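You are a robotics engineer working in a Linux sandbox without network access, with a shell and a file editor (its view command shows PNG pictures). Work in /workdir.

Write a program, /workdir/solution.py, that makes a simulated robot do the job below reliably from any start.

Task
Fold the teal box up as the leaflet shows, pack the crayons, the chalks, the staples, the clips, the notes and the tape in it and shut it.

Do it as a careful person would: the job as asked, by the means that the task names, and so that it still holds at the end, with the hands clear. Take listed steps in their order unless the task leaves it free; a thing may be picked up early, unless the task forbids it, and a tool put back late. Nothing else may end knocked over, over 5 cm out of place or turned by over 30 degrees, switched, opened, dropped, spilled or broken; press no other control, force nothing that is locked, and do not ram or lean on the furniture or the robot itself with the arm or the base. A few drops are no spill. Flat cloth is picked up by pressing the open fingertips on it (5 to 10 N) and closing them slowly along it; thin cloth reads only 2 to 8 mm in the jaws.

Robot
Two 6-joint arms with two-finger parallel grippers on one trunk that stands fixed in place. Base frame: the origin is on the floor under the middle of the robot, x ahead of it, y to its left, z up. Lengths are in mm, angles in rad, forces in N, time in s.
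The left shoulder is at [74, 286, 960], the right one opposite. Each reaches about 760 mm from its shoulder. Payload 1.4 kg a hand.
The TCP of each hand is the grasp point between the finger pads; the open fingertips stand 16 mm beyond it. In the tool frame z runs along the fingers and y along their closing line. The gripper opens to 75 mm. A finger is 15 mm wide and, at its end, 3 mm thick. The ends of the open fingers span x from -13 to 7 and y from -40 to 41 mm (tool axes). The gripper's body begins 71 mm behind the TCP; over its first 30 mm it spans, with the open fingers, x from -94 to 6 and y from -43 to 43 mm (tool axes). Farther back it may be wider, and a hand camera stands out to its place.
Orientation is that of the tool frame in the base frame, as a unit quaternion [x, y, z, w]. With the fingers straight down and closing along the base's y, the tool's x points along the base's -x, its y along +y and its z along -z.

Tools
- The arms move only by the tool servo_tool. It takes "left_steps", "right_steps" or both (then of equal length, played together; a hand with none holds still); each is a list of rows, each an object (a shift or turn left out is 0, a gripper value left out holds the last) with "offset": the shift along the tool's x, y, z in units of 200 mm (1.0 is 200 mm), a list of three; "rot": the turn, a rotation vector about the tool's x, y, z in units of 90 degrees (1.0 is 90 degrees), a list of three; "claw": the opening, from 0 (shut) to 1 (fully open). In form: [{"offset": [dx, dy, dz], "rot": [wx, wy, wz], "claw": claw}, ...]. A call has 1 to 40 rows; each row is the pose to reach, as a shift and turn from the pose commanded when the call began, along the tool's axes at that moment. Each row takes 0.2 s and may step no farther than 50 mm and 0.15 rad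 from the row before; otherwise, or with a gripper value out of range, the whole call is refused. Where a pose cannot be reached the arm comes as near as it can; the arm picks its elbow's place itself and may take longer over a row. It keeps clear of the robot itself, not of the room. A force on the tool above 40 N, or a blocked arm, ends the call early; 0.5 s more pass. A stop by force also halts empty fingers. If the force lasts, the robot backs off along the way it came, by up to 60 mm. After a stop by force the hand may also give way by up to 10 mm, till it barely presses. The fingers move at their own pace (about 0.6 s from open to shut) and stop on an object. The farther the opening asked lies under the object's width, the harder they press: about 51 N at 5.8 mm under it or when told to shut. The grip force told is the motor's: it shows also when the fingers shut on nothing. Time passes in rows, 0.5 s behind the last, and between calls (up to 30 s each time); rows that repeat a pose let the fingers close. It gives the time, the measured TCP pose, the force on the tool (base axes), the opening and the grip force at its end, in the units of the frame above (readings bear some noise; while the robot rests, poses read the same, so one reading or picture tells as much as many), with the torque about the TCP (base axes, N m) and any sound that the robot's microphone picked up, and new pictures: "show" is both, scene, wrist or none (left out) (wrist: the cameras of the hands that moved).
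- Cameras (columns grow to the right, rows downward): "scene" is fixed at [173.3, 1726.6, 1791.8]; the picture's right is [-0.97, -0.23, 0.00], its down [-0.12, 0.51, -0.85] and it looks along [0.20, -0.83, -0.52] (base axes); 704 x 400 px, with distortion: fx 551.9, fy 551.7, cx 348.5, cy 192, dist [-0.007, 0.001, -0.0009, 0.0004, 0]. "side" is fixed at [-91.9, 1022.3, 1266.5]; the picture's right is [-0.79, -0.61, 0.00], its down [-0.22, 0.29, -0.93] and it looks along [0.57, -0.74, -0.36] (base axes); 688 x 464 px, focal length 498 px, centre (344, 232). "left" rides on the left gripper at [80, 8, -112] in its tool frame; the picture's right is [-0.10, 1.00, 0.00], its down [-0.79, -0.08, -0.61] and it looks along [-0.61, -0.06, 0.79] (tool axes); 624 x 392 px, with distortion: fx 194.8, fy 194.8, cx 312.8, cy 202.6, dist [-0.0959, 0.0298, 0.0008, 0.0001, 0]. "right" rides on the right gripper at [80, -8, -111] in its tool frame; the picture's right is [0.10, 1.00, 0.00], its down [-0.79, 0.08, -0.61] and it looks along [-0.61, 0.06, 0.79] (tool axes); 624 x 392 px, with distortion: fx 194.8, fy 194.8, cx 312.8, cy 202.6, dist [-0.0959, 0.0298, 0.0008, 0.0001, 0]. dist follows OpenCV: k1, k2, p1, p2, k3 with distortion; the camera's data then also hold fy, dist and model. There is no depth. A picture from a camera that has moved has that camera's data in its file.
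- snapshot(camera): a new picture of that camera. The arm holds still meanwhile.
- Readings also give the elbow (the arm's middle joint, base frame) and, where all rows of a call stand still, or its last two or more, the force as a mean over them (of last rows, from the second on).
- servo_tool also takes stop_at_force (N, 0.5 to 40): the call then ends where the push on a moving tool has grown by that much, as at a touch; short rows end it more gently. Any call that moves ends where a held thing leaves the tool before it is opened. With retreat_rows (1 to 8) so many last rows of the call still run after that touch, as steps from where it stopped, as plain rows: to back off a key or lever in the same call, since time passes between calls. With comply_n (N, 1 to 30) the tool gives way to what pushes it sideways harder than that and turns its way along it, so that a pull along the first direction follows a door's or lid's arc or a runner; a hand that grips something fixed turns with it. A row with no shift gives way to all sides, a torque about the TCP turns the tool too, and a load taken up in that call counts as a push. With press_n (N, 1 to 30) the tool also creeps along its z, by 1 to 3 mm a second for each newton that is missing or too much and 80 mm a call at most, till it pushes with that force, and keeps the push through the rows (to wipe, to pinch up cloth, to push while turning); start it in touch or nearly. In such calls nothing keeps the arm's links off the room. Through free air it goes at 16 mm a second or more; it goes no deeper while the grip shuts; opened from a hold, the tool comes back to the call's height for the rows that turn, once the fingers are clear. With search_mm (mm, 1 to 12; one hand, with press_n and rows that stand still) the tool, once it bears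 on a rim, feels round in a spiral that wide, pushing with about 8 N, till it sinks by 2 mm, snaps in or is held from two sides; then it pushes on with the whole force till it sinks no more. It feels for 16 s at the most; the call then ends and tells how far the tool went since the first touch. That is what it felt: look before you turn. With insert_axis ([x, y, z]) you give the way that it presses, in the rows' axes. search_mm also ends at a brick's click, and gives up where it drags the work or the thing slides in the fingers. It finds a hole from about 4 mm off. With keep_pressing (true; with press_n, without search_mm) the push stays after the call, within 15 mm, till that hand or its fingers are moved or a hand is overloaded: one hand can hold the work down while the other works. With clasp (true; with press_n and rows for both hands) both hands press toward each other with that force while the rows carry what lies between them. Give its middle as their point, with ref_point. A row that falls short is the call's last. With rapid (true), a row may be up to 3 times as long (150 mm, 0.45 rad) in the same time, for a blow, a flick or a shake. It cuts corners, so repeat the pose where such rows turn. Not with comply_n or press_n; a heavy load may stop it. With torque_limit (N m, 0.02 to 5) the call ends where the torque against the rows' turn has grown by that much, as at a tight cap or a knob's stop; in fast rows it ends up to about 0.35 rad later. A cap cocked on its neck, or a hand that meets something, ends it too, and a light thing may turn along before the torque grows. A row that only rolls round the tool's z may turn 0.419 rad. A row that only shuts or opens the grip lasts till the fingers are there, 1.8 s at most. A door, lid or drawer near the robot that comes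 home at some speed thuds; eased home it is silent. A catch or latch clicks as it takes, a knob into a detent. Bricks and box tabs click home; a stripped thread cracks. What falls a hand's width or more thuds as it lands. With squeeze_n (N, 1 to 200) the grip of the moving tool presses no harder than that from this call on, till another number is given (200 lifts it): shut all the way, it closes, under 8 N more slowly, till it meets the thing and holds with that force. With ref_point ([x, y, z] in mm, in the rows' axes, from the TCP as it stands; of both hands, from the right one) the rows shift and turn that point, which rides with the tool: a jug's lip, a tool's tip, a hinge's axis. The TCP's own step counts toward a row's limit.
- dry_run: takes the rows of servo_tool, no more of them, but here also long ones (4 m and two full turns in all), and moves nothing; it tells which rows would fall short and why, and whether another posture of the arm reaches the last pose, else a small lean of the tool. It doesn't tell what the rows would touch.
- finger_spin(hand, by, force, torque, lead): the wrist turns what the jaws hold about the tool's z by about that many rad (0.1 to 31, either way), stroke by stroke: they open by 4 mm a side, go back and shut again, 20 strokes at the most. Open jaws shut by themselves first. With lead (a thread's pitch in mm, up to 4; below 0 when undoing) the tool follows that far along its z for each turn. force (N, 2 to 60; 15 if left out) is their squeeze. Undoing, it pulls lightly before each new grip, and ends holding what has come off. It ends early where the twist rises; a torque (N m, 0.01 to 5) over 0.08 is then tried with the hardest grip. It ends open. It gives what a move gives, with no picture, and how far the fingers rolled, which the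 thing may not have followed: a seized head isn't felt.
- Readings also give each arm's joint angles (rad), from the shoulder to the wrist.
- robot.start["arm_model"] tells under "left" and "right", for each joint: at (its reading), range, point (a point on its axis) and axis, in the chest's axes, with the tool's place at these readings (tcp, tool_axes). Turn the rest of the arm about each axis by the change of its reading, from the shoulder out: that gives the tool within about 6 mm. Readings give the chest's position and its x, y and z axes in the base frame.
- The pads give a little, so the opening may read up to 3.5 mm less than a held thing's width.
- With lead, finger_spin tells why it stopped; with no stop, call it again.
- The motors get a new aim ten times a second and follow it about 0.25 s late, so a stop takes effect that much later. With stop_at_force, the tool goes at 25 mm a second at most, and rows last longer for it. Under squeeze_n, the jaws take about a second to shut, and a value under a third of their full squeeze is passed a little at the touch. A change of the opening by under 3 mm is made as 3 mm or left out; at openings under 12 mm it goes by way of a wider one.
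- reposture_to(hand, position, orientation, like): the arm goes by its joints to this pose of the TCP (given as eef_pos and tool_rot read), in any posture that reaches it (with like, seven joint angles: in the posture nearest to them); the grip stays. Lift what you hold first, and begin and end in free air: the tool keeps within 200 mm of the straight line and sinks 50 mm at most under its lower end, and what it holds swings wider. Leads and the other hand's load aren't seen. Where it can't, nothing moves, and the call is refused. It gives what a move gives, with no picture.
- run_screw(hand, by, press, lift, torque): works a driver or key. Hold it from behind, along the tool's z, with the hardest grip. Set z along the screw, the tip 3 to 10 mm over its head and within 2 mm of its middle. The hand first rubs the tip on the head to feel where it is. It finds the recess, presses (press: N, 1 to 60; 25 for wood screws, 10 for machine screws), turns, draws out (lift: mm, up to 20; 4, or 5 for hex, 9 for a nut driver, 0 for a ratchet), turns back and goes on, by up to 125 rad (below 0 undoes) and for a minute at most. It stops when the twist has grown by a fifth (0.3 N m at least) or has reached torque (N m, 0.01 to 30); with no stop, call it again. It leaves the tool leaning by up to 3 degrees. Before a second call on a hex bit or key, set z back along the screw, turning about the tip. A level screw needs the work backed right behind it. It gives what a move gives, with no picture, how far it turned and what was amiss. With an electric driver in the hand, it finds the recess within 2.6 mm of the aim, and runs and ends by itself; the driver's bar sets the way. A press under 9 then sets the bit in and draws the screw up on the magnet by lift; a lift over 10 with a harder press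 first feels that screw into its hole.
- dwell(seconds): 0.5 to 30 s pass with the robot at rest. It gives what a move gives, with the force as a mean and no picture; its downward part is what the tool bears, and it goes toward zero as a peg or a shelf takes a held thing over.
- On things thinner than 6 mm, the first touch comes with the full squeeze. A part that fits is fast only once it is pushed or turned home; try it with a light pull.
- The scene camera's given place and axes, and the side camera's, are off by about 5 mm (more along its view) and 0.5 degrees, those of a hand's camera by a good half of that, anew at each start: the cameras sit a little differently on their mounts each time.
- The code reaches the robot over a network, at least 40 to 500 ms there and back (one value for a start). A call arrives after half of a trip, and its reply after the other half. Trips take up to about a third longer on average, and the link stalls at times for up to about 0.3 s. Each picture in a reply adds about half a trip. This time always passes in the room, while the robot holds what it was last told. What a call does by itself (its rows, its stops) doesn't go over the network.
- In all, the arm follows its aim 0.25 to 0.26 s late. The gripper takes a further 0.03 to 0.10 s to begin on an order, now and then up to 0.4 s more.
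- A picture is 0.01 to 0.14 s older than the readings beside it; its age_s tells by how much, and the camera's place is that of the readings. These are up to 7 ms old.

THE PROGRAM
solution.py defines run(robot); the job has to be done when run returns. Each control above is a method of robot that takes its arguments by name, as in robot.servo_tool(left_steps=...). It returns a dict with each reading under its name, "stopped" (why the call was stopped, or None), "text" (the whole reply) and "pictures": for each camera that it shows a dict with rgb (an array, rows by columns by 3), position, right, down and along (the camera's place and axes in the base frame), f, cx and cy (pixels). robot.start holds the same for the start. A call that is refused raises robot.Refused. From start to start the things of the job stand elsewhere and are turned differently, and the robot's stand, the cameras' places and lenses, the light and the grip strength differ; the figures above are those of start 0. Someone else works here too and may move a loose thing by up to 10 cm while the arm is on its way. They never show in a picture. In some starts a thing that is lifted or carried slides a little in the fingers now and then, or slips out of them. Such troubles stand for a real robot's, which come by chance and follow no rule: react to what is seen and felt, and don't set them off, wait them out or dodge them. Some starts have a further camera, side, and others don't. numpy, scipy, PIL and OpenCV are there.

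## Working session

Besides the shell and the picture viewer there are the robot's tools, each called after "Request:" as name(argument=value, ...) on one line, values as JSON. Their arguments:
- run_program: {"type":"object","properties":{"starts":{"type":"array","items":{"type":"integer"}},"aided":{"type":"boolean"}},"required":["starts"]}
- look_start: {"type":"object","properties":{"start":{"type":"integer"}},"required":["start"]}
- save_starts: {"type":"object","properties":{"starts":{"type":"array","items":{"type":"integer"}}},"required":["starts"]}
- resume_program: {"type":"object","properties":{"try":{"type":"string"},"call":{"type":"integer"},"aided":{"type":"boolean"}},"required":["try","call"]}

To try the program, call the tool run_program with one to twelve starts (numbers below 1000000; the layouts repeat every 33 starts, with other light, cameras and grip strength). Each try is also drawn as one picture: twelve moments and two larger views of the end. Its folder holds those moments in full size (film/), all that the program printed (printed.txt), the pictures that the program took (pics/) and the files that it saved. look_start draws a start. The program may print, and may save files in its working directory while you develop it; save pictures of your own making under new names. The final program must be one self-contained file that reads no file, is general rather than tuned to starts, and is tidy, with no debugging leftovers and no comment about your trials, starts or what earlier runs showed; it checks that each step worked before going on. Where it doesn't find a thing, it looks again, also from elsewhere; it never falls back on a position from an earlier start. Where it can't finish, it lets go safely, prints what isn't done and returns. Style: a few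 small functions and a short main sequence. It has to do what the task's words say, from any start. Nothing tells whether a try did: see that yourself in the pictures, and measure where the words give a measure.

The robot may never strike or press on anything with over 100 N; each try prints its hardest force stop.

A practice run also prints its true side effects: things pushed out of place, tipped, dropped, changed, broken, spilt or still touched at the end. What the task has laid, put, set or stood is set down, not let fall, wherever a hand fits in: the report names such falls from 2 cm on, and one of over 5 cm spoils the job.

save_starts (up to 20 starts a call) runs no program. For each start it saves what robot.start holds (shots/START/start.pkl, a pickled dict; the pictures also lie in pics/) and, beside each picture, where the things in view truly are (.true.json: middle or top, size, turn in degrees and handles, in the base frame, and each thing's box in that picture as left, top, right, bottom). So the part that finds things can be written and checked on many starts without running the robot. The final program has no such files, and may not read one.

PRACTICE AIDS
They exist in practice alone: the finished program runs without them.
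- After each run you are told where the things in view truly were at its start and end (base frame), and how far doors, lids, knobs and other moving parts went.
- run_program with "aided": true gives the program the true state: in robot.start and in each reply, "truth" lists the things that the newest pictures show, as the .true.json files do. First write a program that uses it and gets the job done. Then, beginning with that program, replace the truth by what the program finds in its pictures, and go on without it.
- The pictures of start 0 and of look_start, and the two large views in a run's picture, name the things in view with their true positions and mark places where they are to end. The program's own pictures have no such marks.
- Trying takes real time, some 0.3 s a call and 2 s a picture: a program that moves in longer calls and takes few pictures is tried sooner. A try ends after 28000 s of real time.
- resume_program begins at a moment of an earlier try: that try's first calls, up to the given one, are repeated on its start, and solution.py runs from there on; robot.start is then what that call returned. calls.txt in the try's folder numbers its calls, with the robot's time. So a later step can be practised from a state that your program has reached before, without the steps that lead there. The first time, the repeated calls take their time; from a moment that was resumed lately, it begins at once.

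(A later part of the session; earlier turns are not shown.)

```bash
cd /workdir; cat src/i_pack.py src/j_lid.py src/k_main.py src/z_dev.py; cat dbg.py
```

```text
# ---------------------------------------------------------------- packing

AWKWARD = 35                                                 # the cost of a grip beyond which a thing is drawn near first


def slot_of(job, name):
    """Where a thing goes in the box: on the floor, or on the other one of its stack if that is packed."""
    stack = THINGS[name].stack
    below = sum(thing.size[2] for other, thing in THINGS.items() if thing.stack == stack and other not in job.things)
    return np.array([stack, 10, CARD + below])


def grips_on(name):
    """Grips across a thing's width, in its frame, with the lowest corner of the fingertips on what it stands on."""
    yaws = range(0, 360, {'tape': 30, 'notes': 90}.get(name, 180))
    hands = np.array([pointing((0, 0, 0), yaw, pitch) for yaw in yaws for pitch in range(-20, 41, 10)])
    tips = hands[:, :3, 2] * [8, 8, 0] - Z * spots_at(hands, FINGERTIPS[:4])[..., 2].min(1)[:, None]
    return np.array([shift(*tip) @ hand for tip, hand in zip(tips, hands)]), np.repeat(yaws, len(hands) // len(yaws))


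def reaching(job, arm, name, hands, gap):
    """The cost for an arm of coming down to each of these poses in a thing's frame."""
    frame = job.things[name]
    others = [apply(inv(frame) @ job.things[other], corners_of(other)) for other in job.things if other != name]
    room = np.minimum(arm.room(frame @ hands), arm.room(frame @ shift(0, 0, 60) @ hands))
    free = clearance(hands, gap, np.vstack([*others, -Z * 1e3]))
    return strain(room) + 3 * intrusion(job, frame @ hands) + 8 * np.maximum(8 - free, 0) + 15 * (1 + hands[:, 2, 2])


def pack_ways(job, name):
    """The ways to take a thing from where it lies to its slot: the grip on it and its frame in the box."""
    (grips, yaws), width = grips_on(name), THINGS[name].size[1]
    options = [(grip, shift(*slot_of(job, name)) @ turn(Z, way - yaw)) for way in (90, -90) for grip, yaw in zip(grips, yaws)]
    poses = np.array([[shift(0, 0, height) @ slot @ grip for height in (3, 70)] for grip, slot in options])
    fetching = np.tile([reaching(job, arm, name, grips, width + 24) for arm in job.arms], 2)
    free = clearance(poses, width + 6, job.raised()).min(1)
    return Ways(options, poses, fetching + 8 * np.maximum(4 - free, 0), floor_points([-60, 60]))


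def level_of(job, frame):
    return BOARD if on_map(job.clearing, frame[None, :3, 3])[0] == 0 else TABLE


def seek(job, name):
    """Look for a thing all over the table."""
    for _ in range(2):
        frame = locate(survey(job), name, BOARD)
        if frame is not None:
            job.things[name] = frame
            return
    raise Failed(f'the {name} could not be found')


def sight(job, arm, name, grip):
    """Hover over a thing, looking till it stays put; tells whether it is about where it was thought to be."""
    for _ in range(3):
        known = job.things[name]
        job.travel(arm, known @ shift(0, 0, 60) @ grip, JAWS)
        seen = locate([job.picture(arm)], name, level_of(job, known))
        if seen is None:
            seek(job, name)
            return False
        period = {'tape': 1, 'notes': 90}.get(name, 180)
        twist = (place_of(seen)[2] - place_of(known)[2] + period / 2) % period - period / 2
        job.things[name] = pose(known[:3, :3], seen[:3, 3]) @ turn(Z, twist)
        distance, angle = apart(known, job.things[name])
        if distance > 45 or angle > 20 or distance < 10:
            return distance < 10 and angle <= 20
    return False


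def draw_near(job, name):
    """Press on a thing that lies too far off to be gripped, and slide it toward the near part of its board."""
    frame, top = job.things[name], Z * THINGS[name].size[2]
    arm = min(job.arms, key=lambda arm: norm(arm.shoulder - frame[:3, 3]))
    inward = unit((arm.shoulder - frame[:3, 3]) * [1, 1, 0])
    pull = (job.board + 80 * inward - frame[:3, 3]) * [1, 1, 0] if frame[2, 3] == BOARD else 80 * inward
    hands = inv(frame) @ np.array([pointing(frame[:3, 3] + top + 5 * inward, heading(-inward), pitch, roll)
                                   for pitch in range(10, 61, 5) for roll in (0, 90, -90)])
    hand = hands[reaching(job, arm, name, hands, 0).argmin()]
    park(job, job.other(arm))
    if sight(job, arm, name, hand):
        spot, moved = job.things[name] @ hand, shift(*pull * min(1, 90 / norm(pull)))
        job.move(arm, [Aim(shift(0, 0, 14) @ spot, 0)] * 3, step=12, squeeze_n=200)
        job.move(arm, [Aim(shift(0, 0, -3) @ spot), Aim(spot, 0, -7 * Z)], step=1.5)
        job.move(arm, [Aim(moved @ spot, 0, 3 * unit(pull) - 7 * Z), Aim(None, 0, -7 * Z)], step=8)
        trace(job, arm, 'drawn')
        job.things[name] = moved @ job.things[name]
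        lift_off(job, arm)


def take(job, arm, name, grip):
    """Feel for what the thing stands on with the open fingertips, grip it and lift it."""
    width, spot = THINGS[name].size[1], job.things[name] @ grip
    job.move(arm, [Aim(shift(0, 0, 35) @ spot, min(width + 24, JAWS)), Aim(shift(0, 0, 10) @ spot)], step=12, squeeze_n=200)
    job.move(arm, [Aim(shift(0, 0, -7) @ spot, None, -2 * Z)], step=1.5)
    spot = shift(0, 0, (arm.tip() - spot)[2, 3] + 4.5) @ spot
    trace(job, arm, f'touch {(arm.tip() - job.things[name] @ grip)[:3, 3]}')
    job.move(arm, [Aim(spot)] * 2 + [Aim(spot, 0)] * 6, squeeze_n=GRIP)
    arm.load = name
    if job.holds(arm):
        job.move(arm, [Aim(shift(0, 0, 30) @ spot)], step=8)
    else:
        job.move(arm, [Aim(None, min(width + 24, JAWS))] * 4, squeeze_n=200)
        arm.load = None


def put(job, arm, grip, slot):
    """Set the held thing down in its slot, unless it is lost on the way."""
    hover(job, arm, slot @ grip, None, 70)
    if job.holds(arm):
        job.move(arm, job.aims([shift(0, 0, 10) @ slot @ grip]), step=10)
        job.move(arm, job.aims([shift(0, 0, -3) @ slot @ grip], down=1.5), step=1.5)
        trace(job, arm, f'set {(job.local(arm) - slot @ grip)[:3, 3]}')
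        here, gap, arm.load = shift(0, 0, (arm.tip() - arm.goal)[2, 3] + 1) @ arm.goal, arm.opening + 8, None
        job.move(arm, [Aim(here, gap)] * 4 + [Aim(shift(0, 0, 70) @ here)], step=10, squeeze_n=200)


def is_packed(job, arm, name):
    """Whether the thing is seen lying in the box."""
    slot = slot_of(job, name)
    for height, roll in ((90, 0), (130, 50), (130, -50)):
        job.travel(arm, job.frame @ job.from_shoulder(arm, np.add(slot, Z * height), 10, roll), JAWS)
        view = job.picture(arm)
        spots = [apply(inv(job.frame), view.on_plane(patch, TABLE + slot[2] + 18)) for patch in patches(view, name)]
        if any((abs(spot.mean(0))[:2] < [90, 55]).all() and np.ptp(spot, axis=0).max() > 25 for spot in spots):
            return True
    return False


def pack(job, name):
    """Fetch a thing and set it down in the box."""
    for index in range(9):
        if pack_ways(job, name).penalties.min() > AWKWARD and index % 4 < 3:
            attempt(job, draw_near, job, name)
            continue
        arrange(job, [pack_ways(job, name), lid_ways(job)], 60)
        arm, (grip, slot) = choose(job, pack_ways(job, name))
        if sight(job, arm, name, grip):
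            attempt(job, take, job, arm, name, grip)
        if arm.load:
            for _ in range(3):
                if job.holds(arm):
                    attempt(job, put, job, arm, shift(0, 0, 2.5) @ grip, slot)
            require(not job.holds(arm), f'the {name} could not be set down')
            arm.load = None
            if is_packed(job, arm, name):
                del job.things[name]
                return mark(job)
    raise Failed(f'the {name} could not be packed')
# ---------------------------------------------------------------- the lid

# The angles of the back wall and the lid, the gap of the hand on it, and its push forward and down.
AJAR = 67
LOWERING = [(60, 4, 35, 2, -0.3), (75, 6, 70, 3, 0.5), (88, 8, 70, 3.6, 1.5), (90, 15, 70, 4.5, 2.5), (90, 26, 70, 3.4, 2.8),
            (90, 40, 70, 2.4, 3), (90, 55, 70, 1.6, 3.4), (90, AJAR, 70, 1.2, 3.6)]


def on_lid(job, hand, wall, lid, gap):
    """The pose in which the leading finger of a hand turned like this touches the lid's outer face at these angles."""
    frame = job.panel('lid', {'back wall': wall, 'lid': lid})
    along, normal = frame[:3, 1], frame[:3, 2]
    slope = max(np.arctan2(-hand[:3, 2] @ normal, -hand[:3, 2] @ along) + 0.2, 0)
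    tip = apply(frame, [0, 253 - 52 * np.cos(slope), -52 * np.sin(slope)])
    return shift(*tip + hand[:3, 1] * np.sign(hand[1, 1]) * (gap / 2 + 3)) @ hand


def lid_aims(job, hand, rows):
    """Aims on the lid from rows of the wall's and the lid's angle, the gap, and the push forward and down."""
    return [Aim(on_lid(job, turn(X, max(lid - AJAR, 0)) @ hand, wall, lid, gap), gap, (0, -forward, -down))
            for wall, lid, gap, forward, down in rows]


def lid_path(job, hand):
    """The aims that bring the back wall up and the lid over till it is ajar."""
    wall, lid = job.angles['back wall'], job.angles['lid']
    rows = [(row[0], max(row[1], min(lid + row[0] - wall, AJAR)), *row[2:]) for row in LOWERING if row[0] > wall + 10]
    return lid_aims(job, hand, [(wall - 6, lid, 0, 0, 0), (wall + 10, lid + 1, 0, 0.5, -0.5), *rows, (90, AJAR, 70, 3, 10)])


def front_aims(jaws, rows, gap=20):
    """Aims at the box's front from rows of the upper fingertip's y and z, and the push back and down."""
    up, turned = jaws[:3, 1] * np.sign(jaws[2, 1]), pose(jaws[:3, :3])
    return [Aim(shift(*[0, y, z] - up * gap / 2) @ turned, gap, (0, back, -down)) for y, z, back, down in rows]


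def lid_ways(job):
    """One hand lies on the lid; the other first holds the front wall in its jaws and then pushes the tuck."""
    hands = [turn(Y, tilt) @ pointing((0, 0, 0), -90, 90 - AJAR, roll) for tilt in (-15, 0, 15) for roll in (-90, 90)]
    poses = np.array([[on_lid(job, hand, 25, 0, 0), on_lid(job, hand, 75, 6, 70), on_lid(job, hand, 90, AJAR, 70)] for hand in hands])
    fronts = [[front_aims(pointing((0, 0, 0), 90, lean, roll) @ turn(Y, tilt), [(y, z, 0, 0)], gap)[0].pose
               for y, z, lean, gap in ((-71, 48, 58, 15), (-110, 66, 28, 20), (-58, 46, 28, 20))]
              for tilt in (-16, -8, 0, 8, 16) for roll in (-90, 90)]
    return Ways(hands, poses, 60 * abs(poses[:, 0, 0, 2]) ** 2, floor_points([-60, 50]), np.array(fronts), 12)


def lower_lid(job, arm, hand, grip):
    """Bring the lid over till it is ajar, while the other hand holds the front wall."""
    holder = job.other(arm)
    hover(job, holder, grip, 15)
    press(job, holder, grip, 15, 14)
    job.move(holder, [Aim(None, None, job.frame[:3, :3] @ [0, 6, -15])], step=3)
    aims = job.placed(lid_path(job, hand))
    job.travel(arm, aims[0].pose @ shift(0, 0, -60), 0)
    job.move(arm, aims[:-1], step=12)
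    job.move(arm, aims[-1:], step=6)
    trace(job, arm, f'iron {(arm.tip() - arm.goal)[:3, 3] @ job.frame[:3, :3]}')
    job.move(holder, job.aims([grip, shift(0, -8, 5) @ grip, shift(0, -40, 8) @ grip]), step=15)


def tuck_in(job, arm, hand, jaws):
    """Push the tuck's edge behind the front wall with the back of a finger, and lower the lid; tells whether it is in."""
    def both(fronts, lid, forward, down):
        job.play({pusher: pusher.line(job.placed(front_aims(jaws, fronts)), 2.5),
                  arm: arm.line(job.placed(lid_aims(job, hand, [(90, lid, 70, forward, down)])), 3)})
        trace(job, pusher, f'tuck {(pusher.tip() - pusher.goal)[:3, 3] @ job.frame[:3, :3]}')

    pusher = job.other(arm)
    job.move(pusher, job.placed(front_aims(jaws, [(-110, 66, 0, 0)])), step=15)
    job.angles.update({'back wall': 90, 'lid': AJAR - 1})
    measure(job, pusher, job.picture(pusher), [{'lid': lid} for lid in range(AJAR - 11, AJAR + 8, 3)])
    _, y, z = apply(job.panel('tuck'), [0, 294, 0])
    z = np.clip(z - 14, 55, 75)
    job.move(pusher, job.placed(front_aims(jaws, [(y - 12, z, 0, 0)])), step=8)
    both([(y, z, 2, 0), ((y - 59) / 2, 0.4 * z + 0.6 * 54, 6, 0), (-59, 54, 9, 0)], AJAR, 8, 15)
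    both([(-58, 45, 10, 2)], 72, 9, 18)
    lag = (pusher.tip() - pusher.goal)[:3, 3] @ job.frame[:3, :3]
    inside = lag[1] > -8 and lag[2] < 8
    if inside:
        both([(-58, 45, 9, 1)], 83, 9, 22)
    both([(-60, 49, 2, 0), (-72, 68, 0, 0)], *((84, 5, 22) if inside else (AJAR, 3, 10)))
    job.move(pusher, job.placed(front_aims(jaws, [(-115, 80, 0, 0), (-125, 130, 0, 0)])), step=15)
    return inside


def close_once(job):
    """Lower the lid and tuck it in; then press it home and keep it so while its creases settle."""
    obstacles = job.raised(FLAP, {'back wall': 90, 'lid': 55})
    arm, hand, (grip, jaws, _) = choose_pair(job, lid_ways(job), lambda hand: lid_path(job, hand), obstacles)
    lower_lid(job, arm, hand, grip)
    if tuck_in(job, arm, hand, jaws):
        job.move(arm, job.placed(lid_aims(job, hand, [(90, 88, 70, 3, 24)] + [(90, 94, 70, 3, 24)] * 4)), step=3)
        job.wait(20)
        trace(job, arm, 'home')
    job.move(arm, [Aim(), Aim(shift(0, 0, 8) @ arm.goal), Aim(shift(0, 0, 160) @ arm.goal)], step=10)


def shut_lid(job):
    """Shut the lid, and see that it stays down."""
    tuck = job.angles['tuck']
    for _ in range(4):
        arrange(job, [lid_ways(job)], 35)
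        attempt(job, close_once, job)
        job.wait(10)
        review(job, [{'lid': lid, 'back wall': wall, 'tuck': bend} for lid in range(6, 91, 6) for wall in range(29, 90, 6)
                     for bend in ((90,) if min(lid, wall) > 75 else (tuck, 30))])
        if min(job.angles['lid'], job.angles['back wall']) > 81:
            return
    raise Failed('the lid would not stay shut')
# ---------------------------------------------------------------- the job

def get_bearings(job):
    """Find the blank, learn the arms' errors on it, map the table and find the things to pack."""
    find_blank(job)
    if not any(calibrate(job) for _ in range(3)):
        raise Failed('the box could not be measured')
    views = survey(job)
    map_table(job, views)
    job.things = {name: locate(views, name, BOARD) for name in THINGS}
    for name in THINGS:
        if job.things[name] is None:
            seek(job, name)
    job.board = np.mean([frame[:3, 3] for frame in job.things.values()], 0)


def fold_sides(job):
    """Raise the side that is easier to reach, as a handle for moving the box, and crease both till they stand."""
    for attempt in range(4):
        sides = sorted(SIDES, key=lambda name: costs(job, crease_ways(job, name), job.frame[None]).min())
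        if any(job.angles[name] > 50 for name in SIDES) or crease(job, sides[attempt % 2], 51, tries=4):
            break
    for name in sorted(SIDES, key=job.angles.get, reverse=True):
        crease(job, name, 51)
        crease(job, name, 92, tries=3)
        require(job.angles[name] > 82, f'the {name} would not stand')


def fold_front(job):
    for name in ('left front ear', 'right front ear'):
        fold_ear(job, name)
    raise_wall(job, 'front wall', 70, [roll_ways(job)])


def fold_back(job):
    for name in ('left back ear', 'right back ear'):
        fold_ear(job, name)
    for name, wanted, later in (('left wing', 91, ['right wing', 'tuck']), ('right wing', 91, ['tuck']), ('tuck', 62, [])):
        crease(job, name, 51, later)
        crease(job, name, wanted, later, 4)
        require(job.angles[name] > wanted - 7, f'the {name} would not fold')
    raise_wall(job, 'back wall', 76)


def pack_all(job):
    """Pack the things, the easiest first, with the box where the lid can be shut too."""
    steps = [lid_ways(job)] + [ways for ways in (pack_ways(job, name) for name in job.things) if ways.penalties.min() < AWKWARD]
    arrange(job, steps, 40, len(steps))
    while job.things:
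        pack(job, min(job.things, key=lambda name: max(costs(job, pack_ways(job, name), job.frame[None]).min(), 20)))


def persist(job, step):
    """Do a step, taking it up again where a move was cut short."""
    for _ in range(4):
        try:
            return step(job)
        except (Stopped, job.robot.Refused):
            recover(job)
    raise Failed('the arms were stopped again and again')


def run(robot):
    job = Job(robot)
    steps = {'finding the box and the things': get_bearings, 'folding the sides': fold_sides,
             'raising the front': fold_front, 'locking the front wall': lock_wall,
             'folding the back and the flaps of the lid': fold_back, 'packing': pack_all, 'shutting the lid': shut_lid}
    try:
        for title in list(steps):
            persist(job, steps[title])
            del steps[title]
        print('The box is folded, packed and shut.')
    except Failed as trouble:
        print(f'Given up, as {trouble}. Not done: {"; ".join(steps)}.')
        recover(job)
    for arm in job.arms:
        with contextlib.suppress(Stopped):
            park(job, arm)
def trace(*args):
    pass


def mark(*args):
    pass
from sol import *
import sol
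np.set_printoptions(precision=1,suppress=True,linewidth=200)
def overlay(v,frame,angles,sc=1.5,text=''):
    im=np.ascontiguousarray(cv2.resize(np.clip(v.rgb*1.5*(.7+.3*v.clear[...,None]),0,255).astype(np.uint8),None,fx=sc,fy=sc,interpolation=cv2.INTER_CUBIC)[:,:,::-1])
    for u in visible_rim(v,inv(v.pose)@frame@panel_frames(angles))[2]: cv2.circle(im,tuple(np.int32(((u+.5)*sc-.5)*8)),8,(0,0,255),-1,cv2.LINE_AA,3)
    cv2.putText(im,text,(5,20),0,.7,(0,255,255),2); return im
import pickle,time,sys
class Proxy:
    """counts calls, keeps truth"""
    def __init__(s,rb,n=0,T=None): s.rb=rb; s.start=rb.start; s.Refused=rb.Refused; s.n=n; s.T=T or {}; s.fresh={}; s.note(rb.start)
    def note(s,r):
        s.r=r
        if r.get('truth'): s.fresh={t['name'].replace('teal box ',''):t for t in r['truth']}; s.T.update(s.fresh)
    def __getattr__(s,f):
        def call(**k):
            r=getattr(s.rb,f)(**k); s.n+=1; s.note(r)
            ex=[l for l in r['text'].split('\n') if l and not l.startswith(('left_','right_','chest','time_s','left joints','right joints','stops so far'))]
            if f=='servo_tool' and (ex or r['stopped']): print('  !',s.n,[e[:150] for e in ex])
            return r
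        return call
    def ang(s):
        b=s.fresh.get('teal box'); sh=lambda k:''.join(w[0] for w in k.split()) if ' ' in k else k
        return ' '.join(f"{sh(k)}:{t['now']:.0f}" for k,t in s.fresh.items() if abs(t.get('now',0))>=1)+(f" box {b['centre'][0]:.0f},{b['centre'][1]:.0f},{b['centre'][2]:.0f} {b['yaw']:.0f} t{b['tilt']:.0f}" if b else '')
View.__getstate__=lambda s:{k:v for k,v in s.__dict__.items() if k in('pose','focal','centre','dist','clear')}
Job.__getstate__=lambda s:{k:v for k,v in s.__dict__.items() if k!='robot'}
SH=lambda k:''.join(w[0] for w in k.split()) if ' ' in k else k
_fit=sol.fit_box; LAST={}
def fit_box_(*a,**k):
    r=_fit(*a,**k); LAST[id(r[0])]=r; return r
sol.fit_box=fit_box_
_measure=sol.measure
def measure_(job,arm,view,*a,**k):
    before=job.frame; LAST.clear(); res=_measure(job,arm,view,*a,**k); ok=res is not None; rb=job.robot; r=LAST.get(id(job.frame)) or list(LAST.values())[-1]
    p=arm.tip()[:3,3]; d=apply(job.frame@inv(before),p)-p
    if VERB[0] or not ok: print(f"{rb.n} see{arm.name[0]} {'ok' if ok else 'BAD'} {r[3]:.2f}/{np.divide(*Coverage(view,r[0],r[1]).mismatch(r[1])):.2f} d{d}",*[f'{SH(k)}:{v:.0f}' for k,v in r[1].items() if abs(v)>2],'|',rb.ang())
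    cv2.imwrite(f'k_{rb.n:03d}_{arm.name}.jpg',overlay(view,r[0],r[1],1,f'{rb.n} see')); pickle.dump((view.pose,np.packbits(view.clear),before,r,dict(rb.T),arm.tip()),open(f'm_{rb.n:03d}.pkl','wb'))
    return res
sol.measure=measure=measure_; VERB=[1]
def keep(rb,cam,tag):
    r=rb.snapshot(camera=cam); im=np.ascontiguousarray(np.clip(r['pictures'][cam]['rgb'][:,:,::-1]*1.5,0,255).astype(np.uint8)); cv2.putText(im,f'{rb.n} {tag}',(5,20),0,.7,(0,255,255),2); cv2.imwrite(f'k_{rb.n:03d}_{cam}.jpg',im)
def trace(job,arm,tag,cam=None):
    if job is None or arm is None: return print('  ',tag)
    rb=job.robot
    if tag.startswith(('choose','arrange')): return print('  ',arm.name,tag)
    if TRACE[0]: keep(rb,cam or arm.name,tag)
    print(rb.n,tag,arm.name[0],job.local(arm)[:3,3],'F',arm.force@job.frame[:3,:3],'o',arm.opening,rb.ang() if TRACE[0] else '')
sol.trace=trace; TRACE=[1]
def mark(job,tag=''):
    rb=job.robot; pickle.dump((job,rb.n,rb.T),open(f'st_{rb.n}.pkl','wb')); print(f'== {rb.n} {tag}')
sol.mark=mark
def begin(robot,src=None):
    if not src: return Job(Proxy(robot))
    job,n,T=pickle.load(open(f'/workdir/runs/{src[0]}/st_{src[1]}.pkl','rb')); job.robot=Proxy(robot,n,T)
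    if getattr(job,'airspace',None) is None: stub_map(job,283,(545,-195,40),(700,330))
    job.__dict__.setdefault('things',{}); job.__dict__.setdefault('packed',[])
    if type(robot).__name__=='Mock': robot.sync(job)
    return job

def lag(job,arm,tag=''):
    arm.note(job.robot.dwell(seconds=0.5)); a,b=arm.tip(),arm.tip(arm.joints); print(job.robot.n,'lag',tag,arm.name,(a-b)[:3,3],np.degrees(rotvec(a[:3,:3]@b[:3,:3].T)))

def stub_map(job,edge,board,leaf):
    g=np.dstack([*np.mgrid[:250,:350]*4+MAP_CORNER[:,None,None],np.zeros((250,350))])
    q=apply(inv(on_table(*board)),g); bad=(abs(q[...,0])<105)&(abs(q[...,1])<130)|(g[...,0]>leaf[0])&(g[...,1]>leaf[1])
    job.edge=edge; job.clearing=cv2.distanceTransform(np.uint8(~bad),cv2.DIST_L2,5)*4
    job.airspace=cv2.distanceTransform(np.uint8(~((g[...,0]>leaf[0])&(g[...,1]>leaf[1]))),cv2.DIST_L2,5)*4

def full(robot,src=None,steps=None):
    """whole job with a log file; prints a short summary"""
    import builtins,traceback,io
    out=sys.stdout; sys.stdout=log=open('log.txt','w',buffering=1); notes=[]; t0=time.time()
    def wrapstep(name):
        f=getattr(sol,name)
        def g(job,*a,**k):
            n=job.robot.n; print(f'#### {n} {name}',*[x for x in a if isinstance(x,str)]); r=f(job,*a,**k)
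            if name in TOP: notes.append(f'{name[:9]}:{job.robot.n}'); mark(job,name)
            return r
        setattr(sol,name,g)
    TOP=('get_bearings','fold_sides','fold_front','lock_wall','fold_back','pack_all','shut_lid')
    for name in TOP+('crease','fold_ear','raise_wall','pack','recover','seek','roll_flap','lower_lid'): wrapstep(name)
    try:
        if src or steps:
            job=begin(robot,src); job.__dict__.setdefault('clicks',0)
            for st in steps: sol.persist(job,getattr(sol,st) if isinstance(st,str) else st)
        else: sol.run(Proxy(robot))
    except Exception: traceback.print_exc(file=log)
    sys.stdout=out; log.close(); L=open('log.txt').read().split('\n')
    print(*notes,f'{time.time()-t0:.0f}s stops',sum('stopped in' in l for l in L),'BAD',sum(' BAD ' in l for l in L)); print(L[-2][:200])
```

```bash
cd /workdir; cat lg.py; cat mont.py; ls runs | tail -12; python3 lg.py 089_start0 333 800 | cut -c1-230
```

```text
"""lg.py RUN from to : compact view of a log"""
import sys,re,glob
f=glob.glob(f'/workdir/runs/{sys.argv[1]}*/log.txt')[0]; a=int(sys.argv[2]) if len(sys.argv)>2 else 0; b=int(sys.argv[3]) if len(sys.argv)>3 else 9999; n=0; full=len(sys.argv)>4
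for l in open(f):
    l=l.rstrip(); m=re.match(r'(?:== |#### |  ! )?(\d+) ',l)
    if m: n=int(m[1])
    if not a<=n<=b or l.startswith('== '): continue
    if ' see' in l and ' ok ' in l and not full:
        d=[float(x) for x in re.search(r'd\[(.*?)\]',l)[1].split()]
        est,tr=l.split(']')[1].split('|'); E=dict(x.split(':') for x in est.split()); T=dict(x.split(':') for x in tr.replace('llw','lw').replace('rlw','rw').replace('lf:','tuck:').split() if ':' in x)
        off=[f'{k}:{E.get(k,0)}/{v}' for k,v in T.items() if abs(float(E.get(k,0))-float(v))>5]
        l=f"{l.split(' d[')[0]} d{round(sum(x*x for x in d)**.5)} {' '.join(off)}"
    l=re.sub(r'\b\w+:(89|90|91)\b ?','',l) if not full else l
    l=l.replace('the force on the tool passed its limit at','F').replace('(the readings are from after the stop); the commanded pose is now the mea','')
    print(re.sub(r' +',' ',l)[:170])
import sys,glob,cv2,numpy as np
d=sorted(glob.glob('/workdir/runs/'+sys.argv[1]+'*'))[-1]; pat=sys.argv[2] if len(sys.argv)>2 else 'k_*'; n=int(sys.argv[3]) if len(sys.argv)>3 else 3; sc=float(sys.argv[4]) if len(sys.argv)>4 else 1
fs=sorted(sum((glob.glob(d+'/'+p+'.[pj][np]g') for p in pat.split(',')),[])); ims=[cv2.resize(cv2.imread(f),(int(624*sc),int(392*sc)),interpolation=cv2.INTER_AREA if sc<1 else cv2.INTER_CUBIC) for f in fs]
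while len(ims)%n: ims.append(ims[0]*0)
cv2.imwrite('/workdir/v/a.png',np.vstack([np.hstack(ims[i:i+n]) for i in range(0,len(ims),n)])); print(d,len(fs))
088_start8
089_start0
089_start1
089_start14
089_start17
089_start28
089_start3
089_start30
089_start4
089_start5
089_start9
090_start2
#### 333 fold_back
#### 333 fold_ear left back ear
 left arrange 740 -> [ 350. 240. -116.] [6.] hops [(np.int32(0), 6)]
336 seel ok 0.99/0.01 d4 
343 seel ok 0.99/0.01 d1 
 left choose hold [ 55. -42. 3.] cost 27 hands 21 walls 11 own 2
347 seer ok 0.97/0.01 d4 
353 seel ok 0.95/0.01 d8 
355 ear 100 [-0.2 -0.2 -1. ] [ 0.2 -1. 0.1] l [-82.9 35.2 20.1] F [ 0.1 2.2 -0.6] o 0.0 lbe:148 iw:93 wt:86 box 337,251,741 -114 t0
361 seer ok 0.97/0.01 d6 
 evidence 82 by 14
364 seer ok 0.97/0.01 d3 
 evidence 82 by 28
#### 364 fold_ear right back ear
 left arrange 81 -> [349. 213. 4.] [6.] hops [(np.int32(0), 9)]
368 seel ok 0.95/0.01 d6 
375 seel ok 0.94/0.01 d3 
 left choose hold [-55. -0. 3.] cost 27 hands 15 walls 14 own 4
379 seer ok 0.92/0.01 d4 
385 seel ok 0.99/0.01 d5 
387 ear 0 [ 0.5 -0.4 -0.8] [-0.9 -0.1 -0.5] l [82.7 37.4 27.6] F [ 1.3 1.6 -1.6] o 0.0 rbe:152 iw:93 wt:86 lbe:78 box 335,226,741 6 t0
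393 seer ok 0.97/0.01 d3 
 evidence 80 by 6
396 seer ok 0.91/0.01 d2 
 evidence 84 by 13
399 seer ok 0.95/0.01 d1 
 evidence 80 by 12
402 seer ok 0.96/0.01 d1 
 evidence 80 by 13
405 seer ok 0.95/0.01 d1 
 evidence 80 by 17
408 seer ok 0.95/0.02 d1 
 evidence 80 by 20
#### 408 crease left wing
 left arrange 333 -> [299. 306. -71.] [0. 0. 7.] hops [(np.int32(0), 6)]
412 seel ok 0.91/0.01 d5 
419 seel ok 0.96/0.01 d3 
 left choose 0
 left choose way -1 0
422 seel ok 0.97/0.01 d2 
429 pry 0.1 -4 l [-110.7 186.5 16.9] F [-4.7 -3.4 21.8] o 32.5 llw:54 lbe:78 rbe:80 box 281,316,742 -68 t0
434 seel ok 0.96/0.01 d3 
 evidence 28 by 2
437 seel ok 0.98/0.01 d6 
 evidence 28 by 4
440 seel ok 0.99/0.01 d3 
 evidence 28 by 4
443 seel ok 1.00/0.02 d3 
 evidence 28 by 4
446 seel ok 0.95/0.01 d2 
 evidence 24 by 12
449 seel ok 0.94/0.02 d7 
 evidence 28 by 10
 left choose 0
 left choose way -1 0
452 seel ok 0.96/0.01 d9 
 ! 456 ['stopped in row 2 (left hand): F 40 N ']
#### 456 recover
463 seel ok 0.97/0.01 d4 
 evidence 28 by 2
466 seel ok 0.98/0.01 d6 
 evidence 24 by 7
469 seel ok 0.95/0.01 d2 
 evidence 24 by 6
472 seel ok 0.99/0.01 d5 
 evidence 24 by 5
475 seel ok 0.95/0.02 d5 
 evidence 28 by 4
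478 seel ok 0.93/0.01 d2 
 evidence 28 by 6
 left choose 0
 left choose way -1 0
481 seel ok 0.97/0.01 d3 
486 fold 34 117 37 33 l [-87.2 185.1 11.6] F [-3.9 -2.8 24.7] o 27.5 llw:113 lbe:78 rbe:80 box 280,318,742 -69 t0
491 seel ok 0.95/0.00 d6 
 evidence 60 by 25
494 seel ok 0.94/0.01 d6 
 evidence 60 by 58
#### 494 crease left wing
 left choose 0
 left choose way -1 0
497 seel ok 0.97/0.00 d1 
502 fold 42 132 40 34 l [-67.9 184.6 12.8] F [-1.5 -1.9 25.3] o 28.4 llw:133 lbe:78 rbe:80 box 282,315,742 -69 t0
505 flat l [-61.4 184.2 4.6] F [-5.2 -1.5 28.1] o 12.2 llw:172 lbe:78 rbe:80 box 282,315,742 -69 t0
511 seel ok 0.90/0.01 d4 
 evidence 102 by 36
514 seel ok 0.93/0.01 d3 
 evidence 106 by 49
#### 514 crease right wing
 left choose 0
 left choose way 1 0
517 seel ok 0.95/0.01 d6 
524 pry 0.4 -6 l [112.6 183.2 12. ] F [ 5.4 -0.6 20.1] o 33.1 rlw:54 rbe:80 llw:103 lbe:78 box 284,313,742 -70 t0
529 seel ok 0.95/0.01 d5 
 evidence 24 by 4
532 seel ok 0.97/0.01 d5 
 evidence 24 by 7
535 seel ok 0.94/0.01 d6 
 evidence 24 by 7
538 seel ok 0.94/0.01 d5 
 evidence 24 by 6
541 seel ok 0.96/0.01 d4 
 evidence 24 by 7
544 seel ok 0.99/0.01 d3 
 evidence 24 by 11
 left choose 0
 left choose way 1 0
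547 seel ok 0.94/0.01 d3 
552 fold 34 117 37 33 l [ 76.2 183.5 7.8] F [-0.8 -1.1 26.5] o 29.0 rlw:126 rbe:80 llw:103 lbe:78 box 283,314,742 -69 t0
557 seel ok 0.96/0.01 d3 
 evidence 69 by 15
560 seel ok 0.96/0.01 d3 
 evidence 69 by 60
#### 560 crease right wing
 left choose 0
 left choose way 1 0
563 seel ok 0.97/0.00 d4 
568 fold 42 132 40 34 l [ 68.8 183.3 10.2] F [ 0.4 -1.6 25.1] o 29.3 rlw:131 rbe:80 llw:103 lbe:78 box 283,315,742 -69 t0
571 flat l [ 63.5 183.6 3.1] F [ 3.7 -2.4 26.2] o 13.6 rlw:171 rbe:80 llw:103 lbe:78 box 283,315,742 -69 t0
577 seel ok 0.85/0.01 d7 
 evidence 103 by 24
580 seel ok 0.94/0.02 d2 
 evidence 107 by 34
#### 580 crease tuck
 left choose 8
 left choose way -1 0
583 seel ok 0.84/0.01 d13 
586 seel ok 0.85/0.01 d2 
593 pry 1.0 -8 l [-18. 243.6 -0.8] F [ 0.3 -5. 13.7] o 0.0 lf:8 llw:103 rlw:103 lbe:77 rbe:80 box 282,315,742 -69 t0
598 seel ok 0.95/0.01 d14 tuck:15/8
 evidence 16 by 2
601 seel ok 0.94/0.01 d3 
 evidence 8 by 5
604 seel ok 0.95/0.02 d4 
 evidence 4 by 3
607 seel ok 0.95/0.01 d5 
 evidence 4 by 2
610 seel ok 0.97/0.01 d6 
 evidence 8 by 13
613 seel ok 0.92/0.01 d6 
 evidence 4 by 5
 left choose 7
 left choose way -1 0
616 seel ok 0.88/0.01 d7 
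 ! 620 ['stopped in row 26 (left hand): the arm was blocked (hand on something outside); the commanded pose is now the measured one']
#### 620 recover
627 seel ok 0.95/0.00 d29 
 evidence 28 by 1
630 seel ok 0.94/0.02 d3 
 evidence 20 by 4
633 seel ok 0.96/0.01 d3 
 evidence 24 by 3
636 seel BAD 0.00/0.46 d[0. 0. 0.] tuck:20 rbe:80 rw:101 lbe:78 lw:105 | lf:27 rlw:103 llw:103 rbe:79 lbe:77 box 258,308,742 -70 t0
639 seel ok 0.93/0.01 d5 
 evidence 20 by 2
642 seel ok 0.93/0.01 d2 
 evidence 24 by 6
 left choose 3
 left choose way -1 0
645 seel ok 0.84/0.01 d4 
 ! 649 ['stopped in row 23 (left hand): the arm was blocked (hand on something outside); the commanded pose is now the measured one']
#### 649 recover
656 seel ok 0.91/0.01 d27 
 evidence 56 by 16
659 seel ok 0.95/0.01 d5 
 evidence 56 by 27
#### 659 crease tuck
 left choose 0
 left choose way -1 0
662 seel ok 0.91/0.01 d5 
667 fold 41 126 36 32 l [-15.1 224.3 9.9] F [-0.9 -0.1 15.8] o 27.3 lf:138 llw:103 rlw:103 lbe:77 rbe:79 box 236,298,741 -70 t0
672 seel ok 0.91/0.01 d2 
 evidence 71 by 10
675 seel ok 0.97/0.01 d5 
 evidence 71 by 77
#### 675 raise_wall back wall
 left arrange 260 -> [254. 294. -72.] [260.] hops []
 left choose 252
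 ! 676 ["left hand out of reach, approached as far as the arm can: row 19 (row 19: the arm would meet the robot's body; short by 10.0 mm and 0.017 rad)"]
#### 676 recover
 ! 678 ["left hand out of reach, approached as far as the arm can: row 1 (row 1: the arm would meet the robot's body; short by 29.0 mm and 0.035 rad)"]
 ! 679 ["left hand out of reach, approached as far as the arm can: row 2 (row 2: the arm would meet the robot's body; short by 13.0 mm and 0.14 rad)"]
683 seel ok 0.94/0.01 d4 
 evidence 0 by 224
686 seel ok 0.93/0.01 d3 
 evidence 0 by 349
 left arrange 289 -> [251. 295. -72.] [289.] hops []
 left choose 285
 ! 687 ['left hand out of reach, approached as far as the arm can: row 9 (row 9: joint 3 at its end (1 is at the shoulder); short by 11.0 mm and 0.035 rad)']
#### 687 recover
695 seel ok 0.84/0.01 d5 
 evidence 0 by 71
698 seel ok 0.89/0.02 d5 
 evidence 0 by 245
 left arrange 258 -> [253. 293. -73.] [258.] hops []
 left arrange 258 -> [253. 293. -73.] [258.] hops []
 left arrange 258 -> [253. 293. -73.] [258.] hops []
 left choose 308
 ! 699 ["left hand out of reach, approached as far as the arm can: row 6 (row 6: the arm would meet the robot's body; short by 11.0 mm and 0.017 rad)"]
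#### 699 recover
 ! 702 ['left hand out of reach, approached as far as the arm can: row 6 (row 6: joint 4 at its end (1 is at the shoulder); short by 9.0 mm and 0.07 rad)']
706 seel BAD 0.20/0.22 d[0. 0. 0.] bw:4 tuck:68 rbe:80 rw:104 lbe:79 lw:102 | rbe:79 wt:86 iw:93 rlw:103 box 236,298,742 -70 t0
709 seel BAD 0.89/0.01 d[0. 0. 0.] tuck:69 rbe:80 rw:104 lbe:79 lw:102 | rbe:79 rlw:103 lf:73 lbe:77 llw:103 box 236,298,742 -70 t0
712 seel BAD 0.29/0.67 d[0. 0. 0.] bw:2 tuck:68 rbe:80 rw:104 lbe:79 lw:102 | wt:86 iw:93 rbe:79 box 236,298,742 -70 t0
715 seel BAD 0.29/0.21 d[0. 0. 0.] fw:12 bw:32 tuck:68 rbe:81 rw:104 lbe:79 lw:101 | wt:86 rbe:79 lbe:77 iw:93 box 236,298,742 -70 t0
718 seel BAD 0.51/0.25 d[0. 0. 0.] fw:99 bw:32 tuck:68 rbe:80 rw:104 lbe:79 lw:102 | wt:86 rbe:79 iw:93 rlw:103 box 236,298,742 -70 t0
721 seel BAD 0.15/0.53 d[0. 0. 0.] fw:60 bw:30 tuck:69 rbe:80 rw:104 lbe:79 lw:102 | wt:86 iw:93 lbe:77 box 236,298,742 -70 t0
724 seel BAD 0.30/0.36 d[0. 0. 0.] fw:96 bw:34 tuck:68 rbe:80 rw:104 lbe:79 lw:102 | wt:86 iw:93 rbe:79 box 236,298,742 -70 t0
727 seel BAD 0.19/0.22 d[0. 0. 0.] fw:23 bw:32 tuck:68 rbe:80 rw:104 lbe:79 lw:102 | rbe:79 wt:86 iw:93 rlw:103 box 236,298,742 -70 t0
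730 seel BAD 0.33/0.27 d[0. 0. 0.] fw:92 bw:32 tuck:68 rbe:80 rw:104 lbe:78 lw:102 | wt:86 iw:93 rbe:79 box 236,298,742 -70 t0
Given up, as the box was lost from sight. Not done: folding the back and the flaps of the lid; packing; shutting the lid.
#### 730 recover
```

```bash
cd /workdir; python3 lg.py 089_start4 395 900 | grep -v evidence | cut -c1-200
```

```text
#### 395 fold_back
#### 395 fold_ear left back ear
 left arrange 763 -> [326. 188. -99.] [5.] hops [(np.int32(0), 8)]
398 seel ok 0.97/0.01 d3 
405 seel ok 0.96/0.02 d3 
 left choose hold [55. -0. 3.] cost 21 hands 18 walls 15 own 2
409 seer ok 0.94/0.02 d5 
415 seel ok 0.90/0.00 d5 
417 ear 80 [-0.2 -0.1 -1. ] [-0.2 -1. 0.2] l [-82.8 32.2 17.9] F [-1. 2.8 -0.4] o 0.0 lbe:152 iw:93 wt:86 box 328,190,741 -99 t0
423 seer ok 0.95/0.01 d5 
426 seer ok 0.93/0.01 d3 
429 seer ok 0.95/0.02 d2 
432 seer ok 0.95/0.01 d1 
435 seer ok 0.94/0.01 d2 
438 seer ok 0.94/0.01 d2 
#### 438 fold_ear right back ear
 left choose hold [0. 0. 3.] cost 103 hands -16 walls 14 own 2
441 seer ok 0.96/0.01 d6 
447 seel ok 0.91/0.01 d5 
 ! 448 ['left hand out of reach, approached as far as the arm can: row 3 (row 3: the arm would meet the other arm; short by 10.0 mm and 0.0 rad)']
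#### 448 recover
 ! 450 ['left hand out of reach, approached as far as the arm can: row 1 (row 1: the arm would meet the other arm; short by 22.0 mm and 0.0 rad)']
 ! 452 ['right hand out of reach, approached as far as the arm can: row 1 (row 1: the arm would meet the other arm; short by 14.0 mm and 0.017 rad)']
 ! 454 ['right hand out of reach, approached as far as the arm can: row 4 (row 4: the arm would meet the other arm; short by 28.0 mm and 0.07 rad)']
 ! 455 ['left hand out of reach, approached as far as the arm can: row 2 (row 2: the arm would meet the other arm; short by 23.0 mm and 0.105 rad)']
#### 455 recover
#### 457 fold_back
#### 457 fold_ear left back ear
#### 457 fold_ear right back ear
 left choose hold [ 55. -42. 3.] cost 102 hands -10 walls 8 own 0
460 seer ok 0.91/0.02 d4 
 ! 464 ['left hand out of reach, approached as far as the arm can: row 18 (row 18: the arm would meet the other arm; short by 6.0 mm and 0.017 rad)']
#### 464 recover
 ! 468 ['right hand out of reach, approached as far as the arm can: row 4 (row 4: the arm would meet the other arm; short by 24.0 mm and 0.0 rad)']
 ! 469 ['left hand out of reach, approached as far as the arm can: row 2 (row 2: the arm would meet the other arm; short by 21.0 mm and 0.07 rad)']
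 ! 470 ['right hand out of reach, approached as far as the arm can: row 2 (row 2: the arm would meet the other arm; short by 30.0 mm and 0.052 rad)']
 ! 471 ['right hand out of reach, approached as far as the arm can: row 3 (row 3: the arm would meet the other arm; short by 8.0 mm and 0.017 rad)']
#### 471 recover
 ! 473 ['right hand out of reach, approached as far as the arm can: row 1 (row 1: the arm would meet the other arm; short by 16.0 mm and 0.0 rad)']
#### 475 fold_back
#### 475 fold_ear left back ear
#### 475 fold_ear right back ear
 left choose hold [ 55. -42. 3.] cost 87 hands -2 walls 8 own 2
478 seer ok 0.85/0.07 d4 rbe:27/-45
484 seel ok 0.86/0.01 d4 rbe:27/-45
486 ear 0 [ 0.5 -0.4 -0.8] [-0.9 -0.1 -0.5] l [81.8 31.7 23. ] F [ 0.2 3.3 -1. ] o 0.0 iw:93 wt:86 rbe:-46 box 324,189,741 -99 t0
492 seer ok 0.91/0.06 d4 rbe:31/-45
495 seer ok 0.97/0.01 d2 rbe:107/-45
498 seer ok 0.91/0.02 d5 rbe:31/-45
501 seer ok 0.84/0.04 d4 rbe:35/-45
504 seer ok 0.94/0.04 d4 rbe:43/-45
507 seer ok 0.81/0.04 d5 rbe:55/-45
 left choose hold [ 55. -42. 3.] cost 82 hands 0 walls 7 own 3
510 seer BAD 0.82/0.07 d[0. 0. 0.] rbe:55 lbe:81 | wt:86 iw:93 rbe:-45 box 323,189,742 -99 t0
513 seer ok 0.92/0.04 d4 rbe:55/-45
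519 seel ok 1.00/0.01 d6 rbe:55/-45
521 ear 0 [ 0.5 -0.3 -0.8] [-0.8 -0.1 -0.5] l [85.7 30.4 23.8] F [ 0.6 2.4 -0.3] o 0.0 iw:93 wt:86 rbe:-45 box 323,188,741 -99 t0
527 seer ok 0.92/0.04 d4 rbe:43/-45
530 seer ok 0.89/0.03 d4 rbe:107/-45
533 seer ok 0.79/0.06 d2 rbe:63/-45
536 seer ok 0.91/0.03 d4 rbe:95/-45
539 seer ok 0.86/0.05 d4 rbe:43/-45
542 seer ok 0.90/0.04 d2 rbe:83/-45
#### 542 crease left wing
 left choose 10
 left choose way -1 5
546 seel ok 0.97/0.00 d9 rbe:83/-45
553 pry 0.1 -4 l [-112.7 188.6 15.2] F [-4.4 -2.1 18.4] o 33.1 llw:53 lbe:79 rbe:-45 box 325,191,742 -99 t0
558 seel ok 0.97/0.01 d4 
561 seel ok 0.97/0.02 d3 rbe:83/-45
564 seel ok 0.93/0.01 d2 
567 seel ok 0.92/0.01 d3 rbe:83/-45
570 seel ok 0.93/0.01 d4 
573 seel ok 0.94/0.01 d1 rbe:83/-45
 left choose 8
 left choose way -1 5
576 seel ok 0.98/0.01 d1 rbe:83/-45
581 fold 34 117 38 33 l [-78.6 189.3 10.5] F [-2.2 -2. 21.4] o 29.9 llw:120 lbe:79 rbe:-45 box 324,192,742 -100 t0
586 seel ok 0.86/0.01 d3 rbe:83/-45
589 seel ok 0.88/0.02 d1 rbe:83/-45
#### 589 crease left wing
 left choose 8
 left choose way -1 5
592 seel ok 0.98/0.00 d4 rbe:83/-45
597 fold 42 132 40 34 l [-67.8 188.6 9.6] F [-0.7 -1.7 21.7] o 29.2 llw:132 lbe:79 rbe:-45 box 323,190,742 -100 t0
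600 flat l [-61.3 188.4 2.2] F [-4.4 1.7 21.6] o 12.2 llw:172 lbe:79 rbe:-45 box 323,189,742 -100 t0
606 seel ok 0.87/0.01 d6 rbe:83/-45
609 seel ok 0.90/0.02 d3 
#### 609 crease right wing
 left choose 18
 left choose way 1 10
612 seel ok 0.92/0.00 d7 rbe:83/-45
619 pry 0.3 -5 l [112.6 182.9 12.9] F [ 2.6 1.7 17.2] o 31.9 rlw:54 rbe:-45 llw:103 lbe:79 box 323,187,742 -100 t0
624 seel ok 0.86/0.02 d4 rbe:83/-45
627 seel ok 0.96/0.00 d1 rbe:83/-45
630 seel ok 0.88/0.01 d2 rbe:83/-45
633 seel ok 0.93/0.01 d3 rbe:83/-45
636 seel ok 0.89/0.01 d3 rbe:83/-45
639 seel ok 0.92/0.00 d3 rbe:83/-45
 left arrange 18 -> [249. 214. -85.] [0. 0.] hops [(np.int32(1), 4)]
643 seer ok 0.86/0.02 d9 rbe:83/-45
650 seer ok 0.81/0.02 d4 rbe:83/-45
 left choose 0
 left choose way 1 0
654 seel ok 0.93/0.02 d6 rbe:83/-45
659 fold 34 117 37 33 l [ 75.9 182.1 6.1] F [ 1.4 0.6 24.6] o 27.4 rlw:126 rbe:-45 llw:103 lbe:79 box 257,215,742 -85 t0
664 seel ok 0.87/0.01 d3 rbe:83/-45 rw:73/65
667 seel ok 0.97/0.01 d1 rbe:83/-45
670 seel ok 0.95/0.00 d3 rbe:83/-45
673 seel ok 0.84/0.01 d4 rbe:83/-45
676 seel ok 0.89/0.01 d6 rbe:83/-45
679 seel ok 0.91/0.02 d3 rbe:83/-45
#### 679 crease right wing
 left choose 0
 left choose way 1 0
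682 seel ok 0.93/0.03 d4 rbe:83/-45
687 fold 42 132 40 34 l [ 69.4 181.7 9. ] F [ 0.6 0.4 25.8] o 30.4 rlw:134 rbe:-45 llw:103 lbe:79 box 258,217,742 -84 t0
690 flat l [ 63.7 182.7 1.7] F [ 4.6 -0.1 24.3] o 14.4 rlw:171 rbe:-45 llw:103 lbe:79 box 258,217,742 -84 t0
696 seel ok 0.90/0.01 d6 rbe:83/-45
699 seel ok 0.94/0.00 d5 rbe:83/-45
#### 699 crease tuck
 left choose 2
 left choose way -1 0
702 seel ok 0.82/0.01 d4 rbe:83/-45
709 pry 1.0 -8 l [-14.5 251.9 2.4] F [1.4 2.7 8.5] o 0.0 llw:103 rlw:103 lbe:79 rbe:-45 box 245,218,742 -85 t0
714 seel ok 0.78/0.03 d17 rbe:83/-45
717 seel ok 0.88/0.01 d4 rbe:83/-45
720 seel ok 0.90/0.01 d3 rbe:82/-45
723 seel ok 0.98/0.01 d8 rbe:82/-45
726 seel ok 0.90/0.01 d5 rbe:82/-45
729 seel ok 0.81/0.03 d2 
 left choose 0
 left choose way -1 0
732 seel ok 0.82/0.01 d7 rbe:83/-45
739 pry 1.0 -10 l [-14.4 251.9 2.1] F [0.9 2.3 8.7] o 0.0 llw:103 rlw:103 lbe:79 rbe:-45 box 221,217,742 -85 t0
744 seel ok 0.77/0.03 d24 rbe:83/-45
747 seel ok 0.76/0.02 d4 rbe:83/-45
 left choose 0
 left choose way -1 0
750 seel ok 0.81/0.01 d4 rbe:83/-45
757 pry 1.0 -6 l [-14.4 258.1 13.5] F [ 0.4 0.7 14.3] o 31.5 lf:53 llw:103 rlw:103 lbe:79 rbe:-45 box 212,220,742 -86 t0
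762 seel ok 0.77/0.02 d5 rbe:83/-45
765 seel BAD 0.61/0.02 d[0. 0. 0.] tuck:-3 rbe:83 rw:102 lbe:78 lw:102 | lbe:79 llw:103 lf:23 wt:86 box 210,220,742 -86 t0
768 seel ok 0.80/0.01 d2 rbe:83/-45
771 seel ok 0.97/0.00 d3 rbe:83/-45
774 seel ok 0.94/0.01 d1 rbe:83/-45
777 seel ok 0.82/0.03 d3 
 left choose 0
 left choose way -1 0
780 seel ok 0.72/0.00 d5 rbe:84/-45
 ! 784 ['stopped in row 23 (left hand): the held thing left the tool; the commanded pose is now the measured one']
788 fold 34 117 37 33 l [-13.5 238.7 13.8] F [-2.3 3.1 13.6] o 27.5 lf:56 llw:103 rlw:103 lbe:78 rbe:-45 box 183,219,741 -87 t0
793 seel ok 0.72/0.03 d30 rbe:84/-45
796 seel ok 0.94/0.00 d3 rbe:84/-45
799 seel ok 0.82/0.04 d3 
802 seel ok 0.78/0.04 d4 rbe:83/-45
805 seel ok 0.87/0.01 d3 rbe:83/-45
808 seel BAD 0.25/0.26 d[0. 0. 0.] tuck:31 rbe:83 rw:105 lbe:78 lw:102 | rbe:-45 rlw:103 lbe:78 lf:34 wt:86 box 178,219,741 -87 t0
 left choose 0
 left choose way -1 0
811 seel ok 0.66/0.00 d4 rbe:83/-45
816 fold 36 117 28 32 l [-14.3 229.6 6.9] F [-0.1 3.2 15.7] o 27.0 lf:128 llw:103 rlw:103 lbe:78 rbe:-45 box 180,219,741 -87 t0
821 seel ok 0.71/0.01 d3 rbe:83/-45
824 seel ok 0.92/0.00 d4 rbe:83/-45
827 seel BAD 0.24/0.12 d[0. 0. 0.] tuck:68 rbe:83 rw:102 lbe:78 lw:103 | lbe:78 llw:103 rbe:-45 rlw:103 lf:67 box 178,219,741 -87 t0
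830 seel ok 0.73/0.02 d2 rbe:83/-45
#### 830 crease tuck
#### 830 raise_wall back wall
 left arrange 292 -> [177. 217. -88.] [292.] hops []
 left choose 293
 ! 831 ["left hand out of reach, approached as far as the arm can: row 16 (row 16: the arm would meet the robot's body; short by 27.0 mm and 0.087 rad)"]
#### 831 recover
 ! 834 ['left hand out of reach, approached as far as the arm can: row 9 (row 9: joint 4 at its end (1 is at the shoulder); short by 11.0 mm and 0.052 rad)']
838 seel BAD 0.39/0.13 d[ 0. -0. 0.] bw:-4 tuck:68 rbe:83 rw:103 lbe:78 lw:103 | rlw:103 rbe:-45 lbe:78 lf:67 llw:103 box 178,219,741 -87 t0
841 seel ok 0.78/0.01 d2 rbe:83/-45
844 seel BAD 0.27/0.30 d[0. 0. 0.] tuck:67 rbe:83 rw:101 lbe:80 lw:105 | wt:86 iw:93 lbe:78 box 178,219,741 -87 t0
847 seel BAD 0.23/0.51 d[0. 0. 0.] tuck:67 rbe:83 rw:101 lbe:81 lw:105 | wt:86 iw:93 rbe:-45 box 178,219,741 -87 t0
850 seel BAD 0.00/0.16 d[0. 0. 0.] tuck:67 rbe:83 rw:101 lbe:80 lw:105 | rbe:-45 rlw:103 wt:86 lbe:78 box 178,219,741 -87 t0
853 seel BAD 0.29/0.15 d[0. 0. 0.] bw:-4 tuck:67 rbe:83 rw:101 lbe:80 lw:105 | lbe:78 wt:86 iw:93 rbe:-45 box 178,219,741 -87 t0
 left arrange 277 -> [179. 214. -88.] [277.] hops []
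 left choose 292
 ! 854 ["left hand out of reach, approached as far as the arm can: row 9 (row 9: the arm would meet the robot's body; short by 7.0 mm and 0.035 rad)"]
#### 854 recover
 ! 857 ['left hand out of reach, approached as far as the arm can: row 9 (row 9: joint 4 at its end (1 is at the shoulder); short by 19.0 mm and 0.087 rad)']
861 seel BAD 0.49/0.12 d[0. 0. 0.] bw:60 tuck:67 rbe:83 rw:101 lbe:80 lw:105 | rbe:-45 wt:86 iw:93 rlw:103 box 178,219,741 -87 t0
 ! 862 ['left hand out of reach, approached as far as the arm can: row 9 (row 9: joint 4 at its end (1 is at the shoulder); short by 10.0 mm and 0.035 rad)']
#### 862 recover
#### 864 fold_back
#### 864 fold_ear left back ear
#### 864 fold_ear right back ear
#### 864 crease left wing
#### 864 crease left wing
#### 864 crease right wing
#### 864 crease right wing
#### 864 crease tuck
#### 864 crease tuck
#### 864 raise_wall back wall
 left arrange 277 -> [179. 214. -88.] [277.] hops []
 left choose 292
 ! 865 ["left hand out of reach, approached as far as the arm can: row 3 (row 3: the arm would meet the robot's body; short by 14.0 mm and 0.052 rad)"]
#### 865 recover
 ! 868 ['left hand out of reach, approached as far as the arm can: row 4 (row 4: joint 4 at its end (1 is at the shoulder); short by 20.0 mm and 0.105 rad)']
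 ! 870 ["left hand out of reach, approached as far as the arm can: row 17 (row 17: the arm would meet the robot's body; short by 17.0 mm and 0.122 rad)"]
#### 870 recover
Given up, as the arms were stopped again and again. Not done: folding the back and the flaps of the lid; packing; shutting the lid.
#### 872 recover
```

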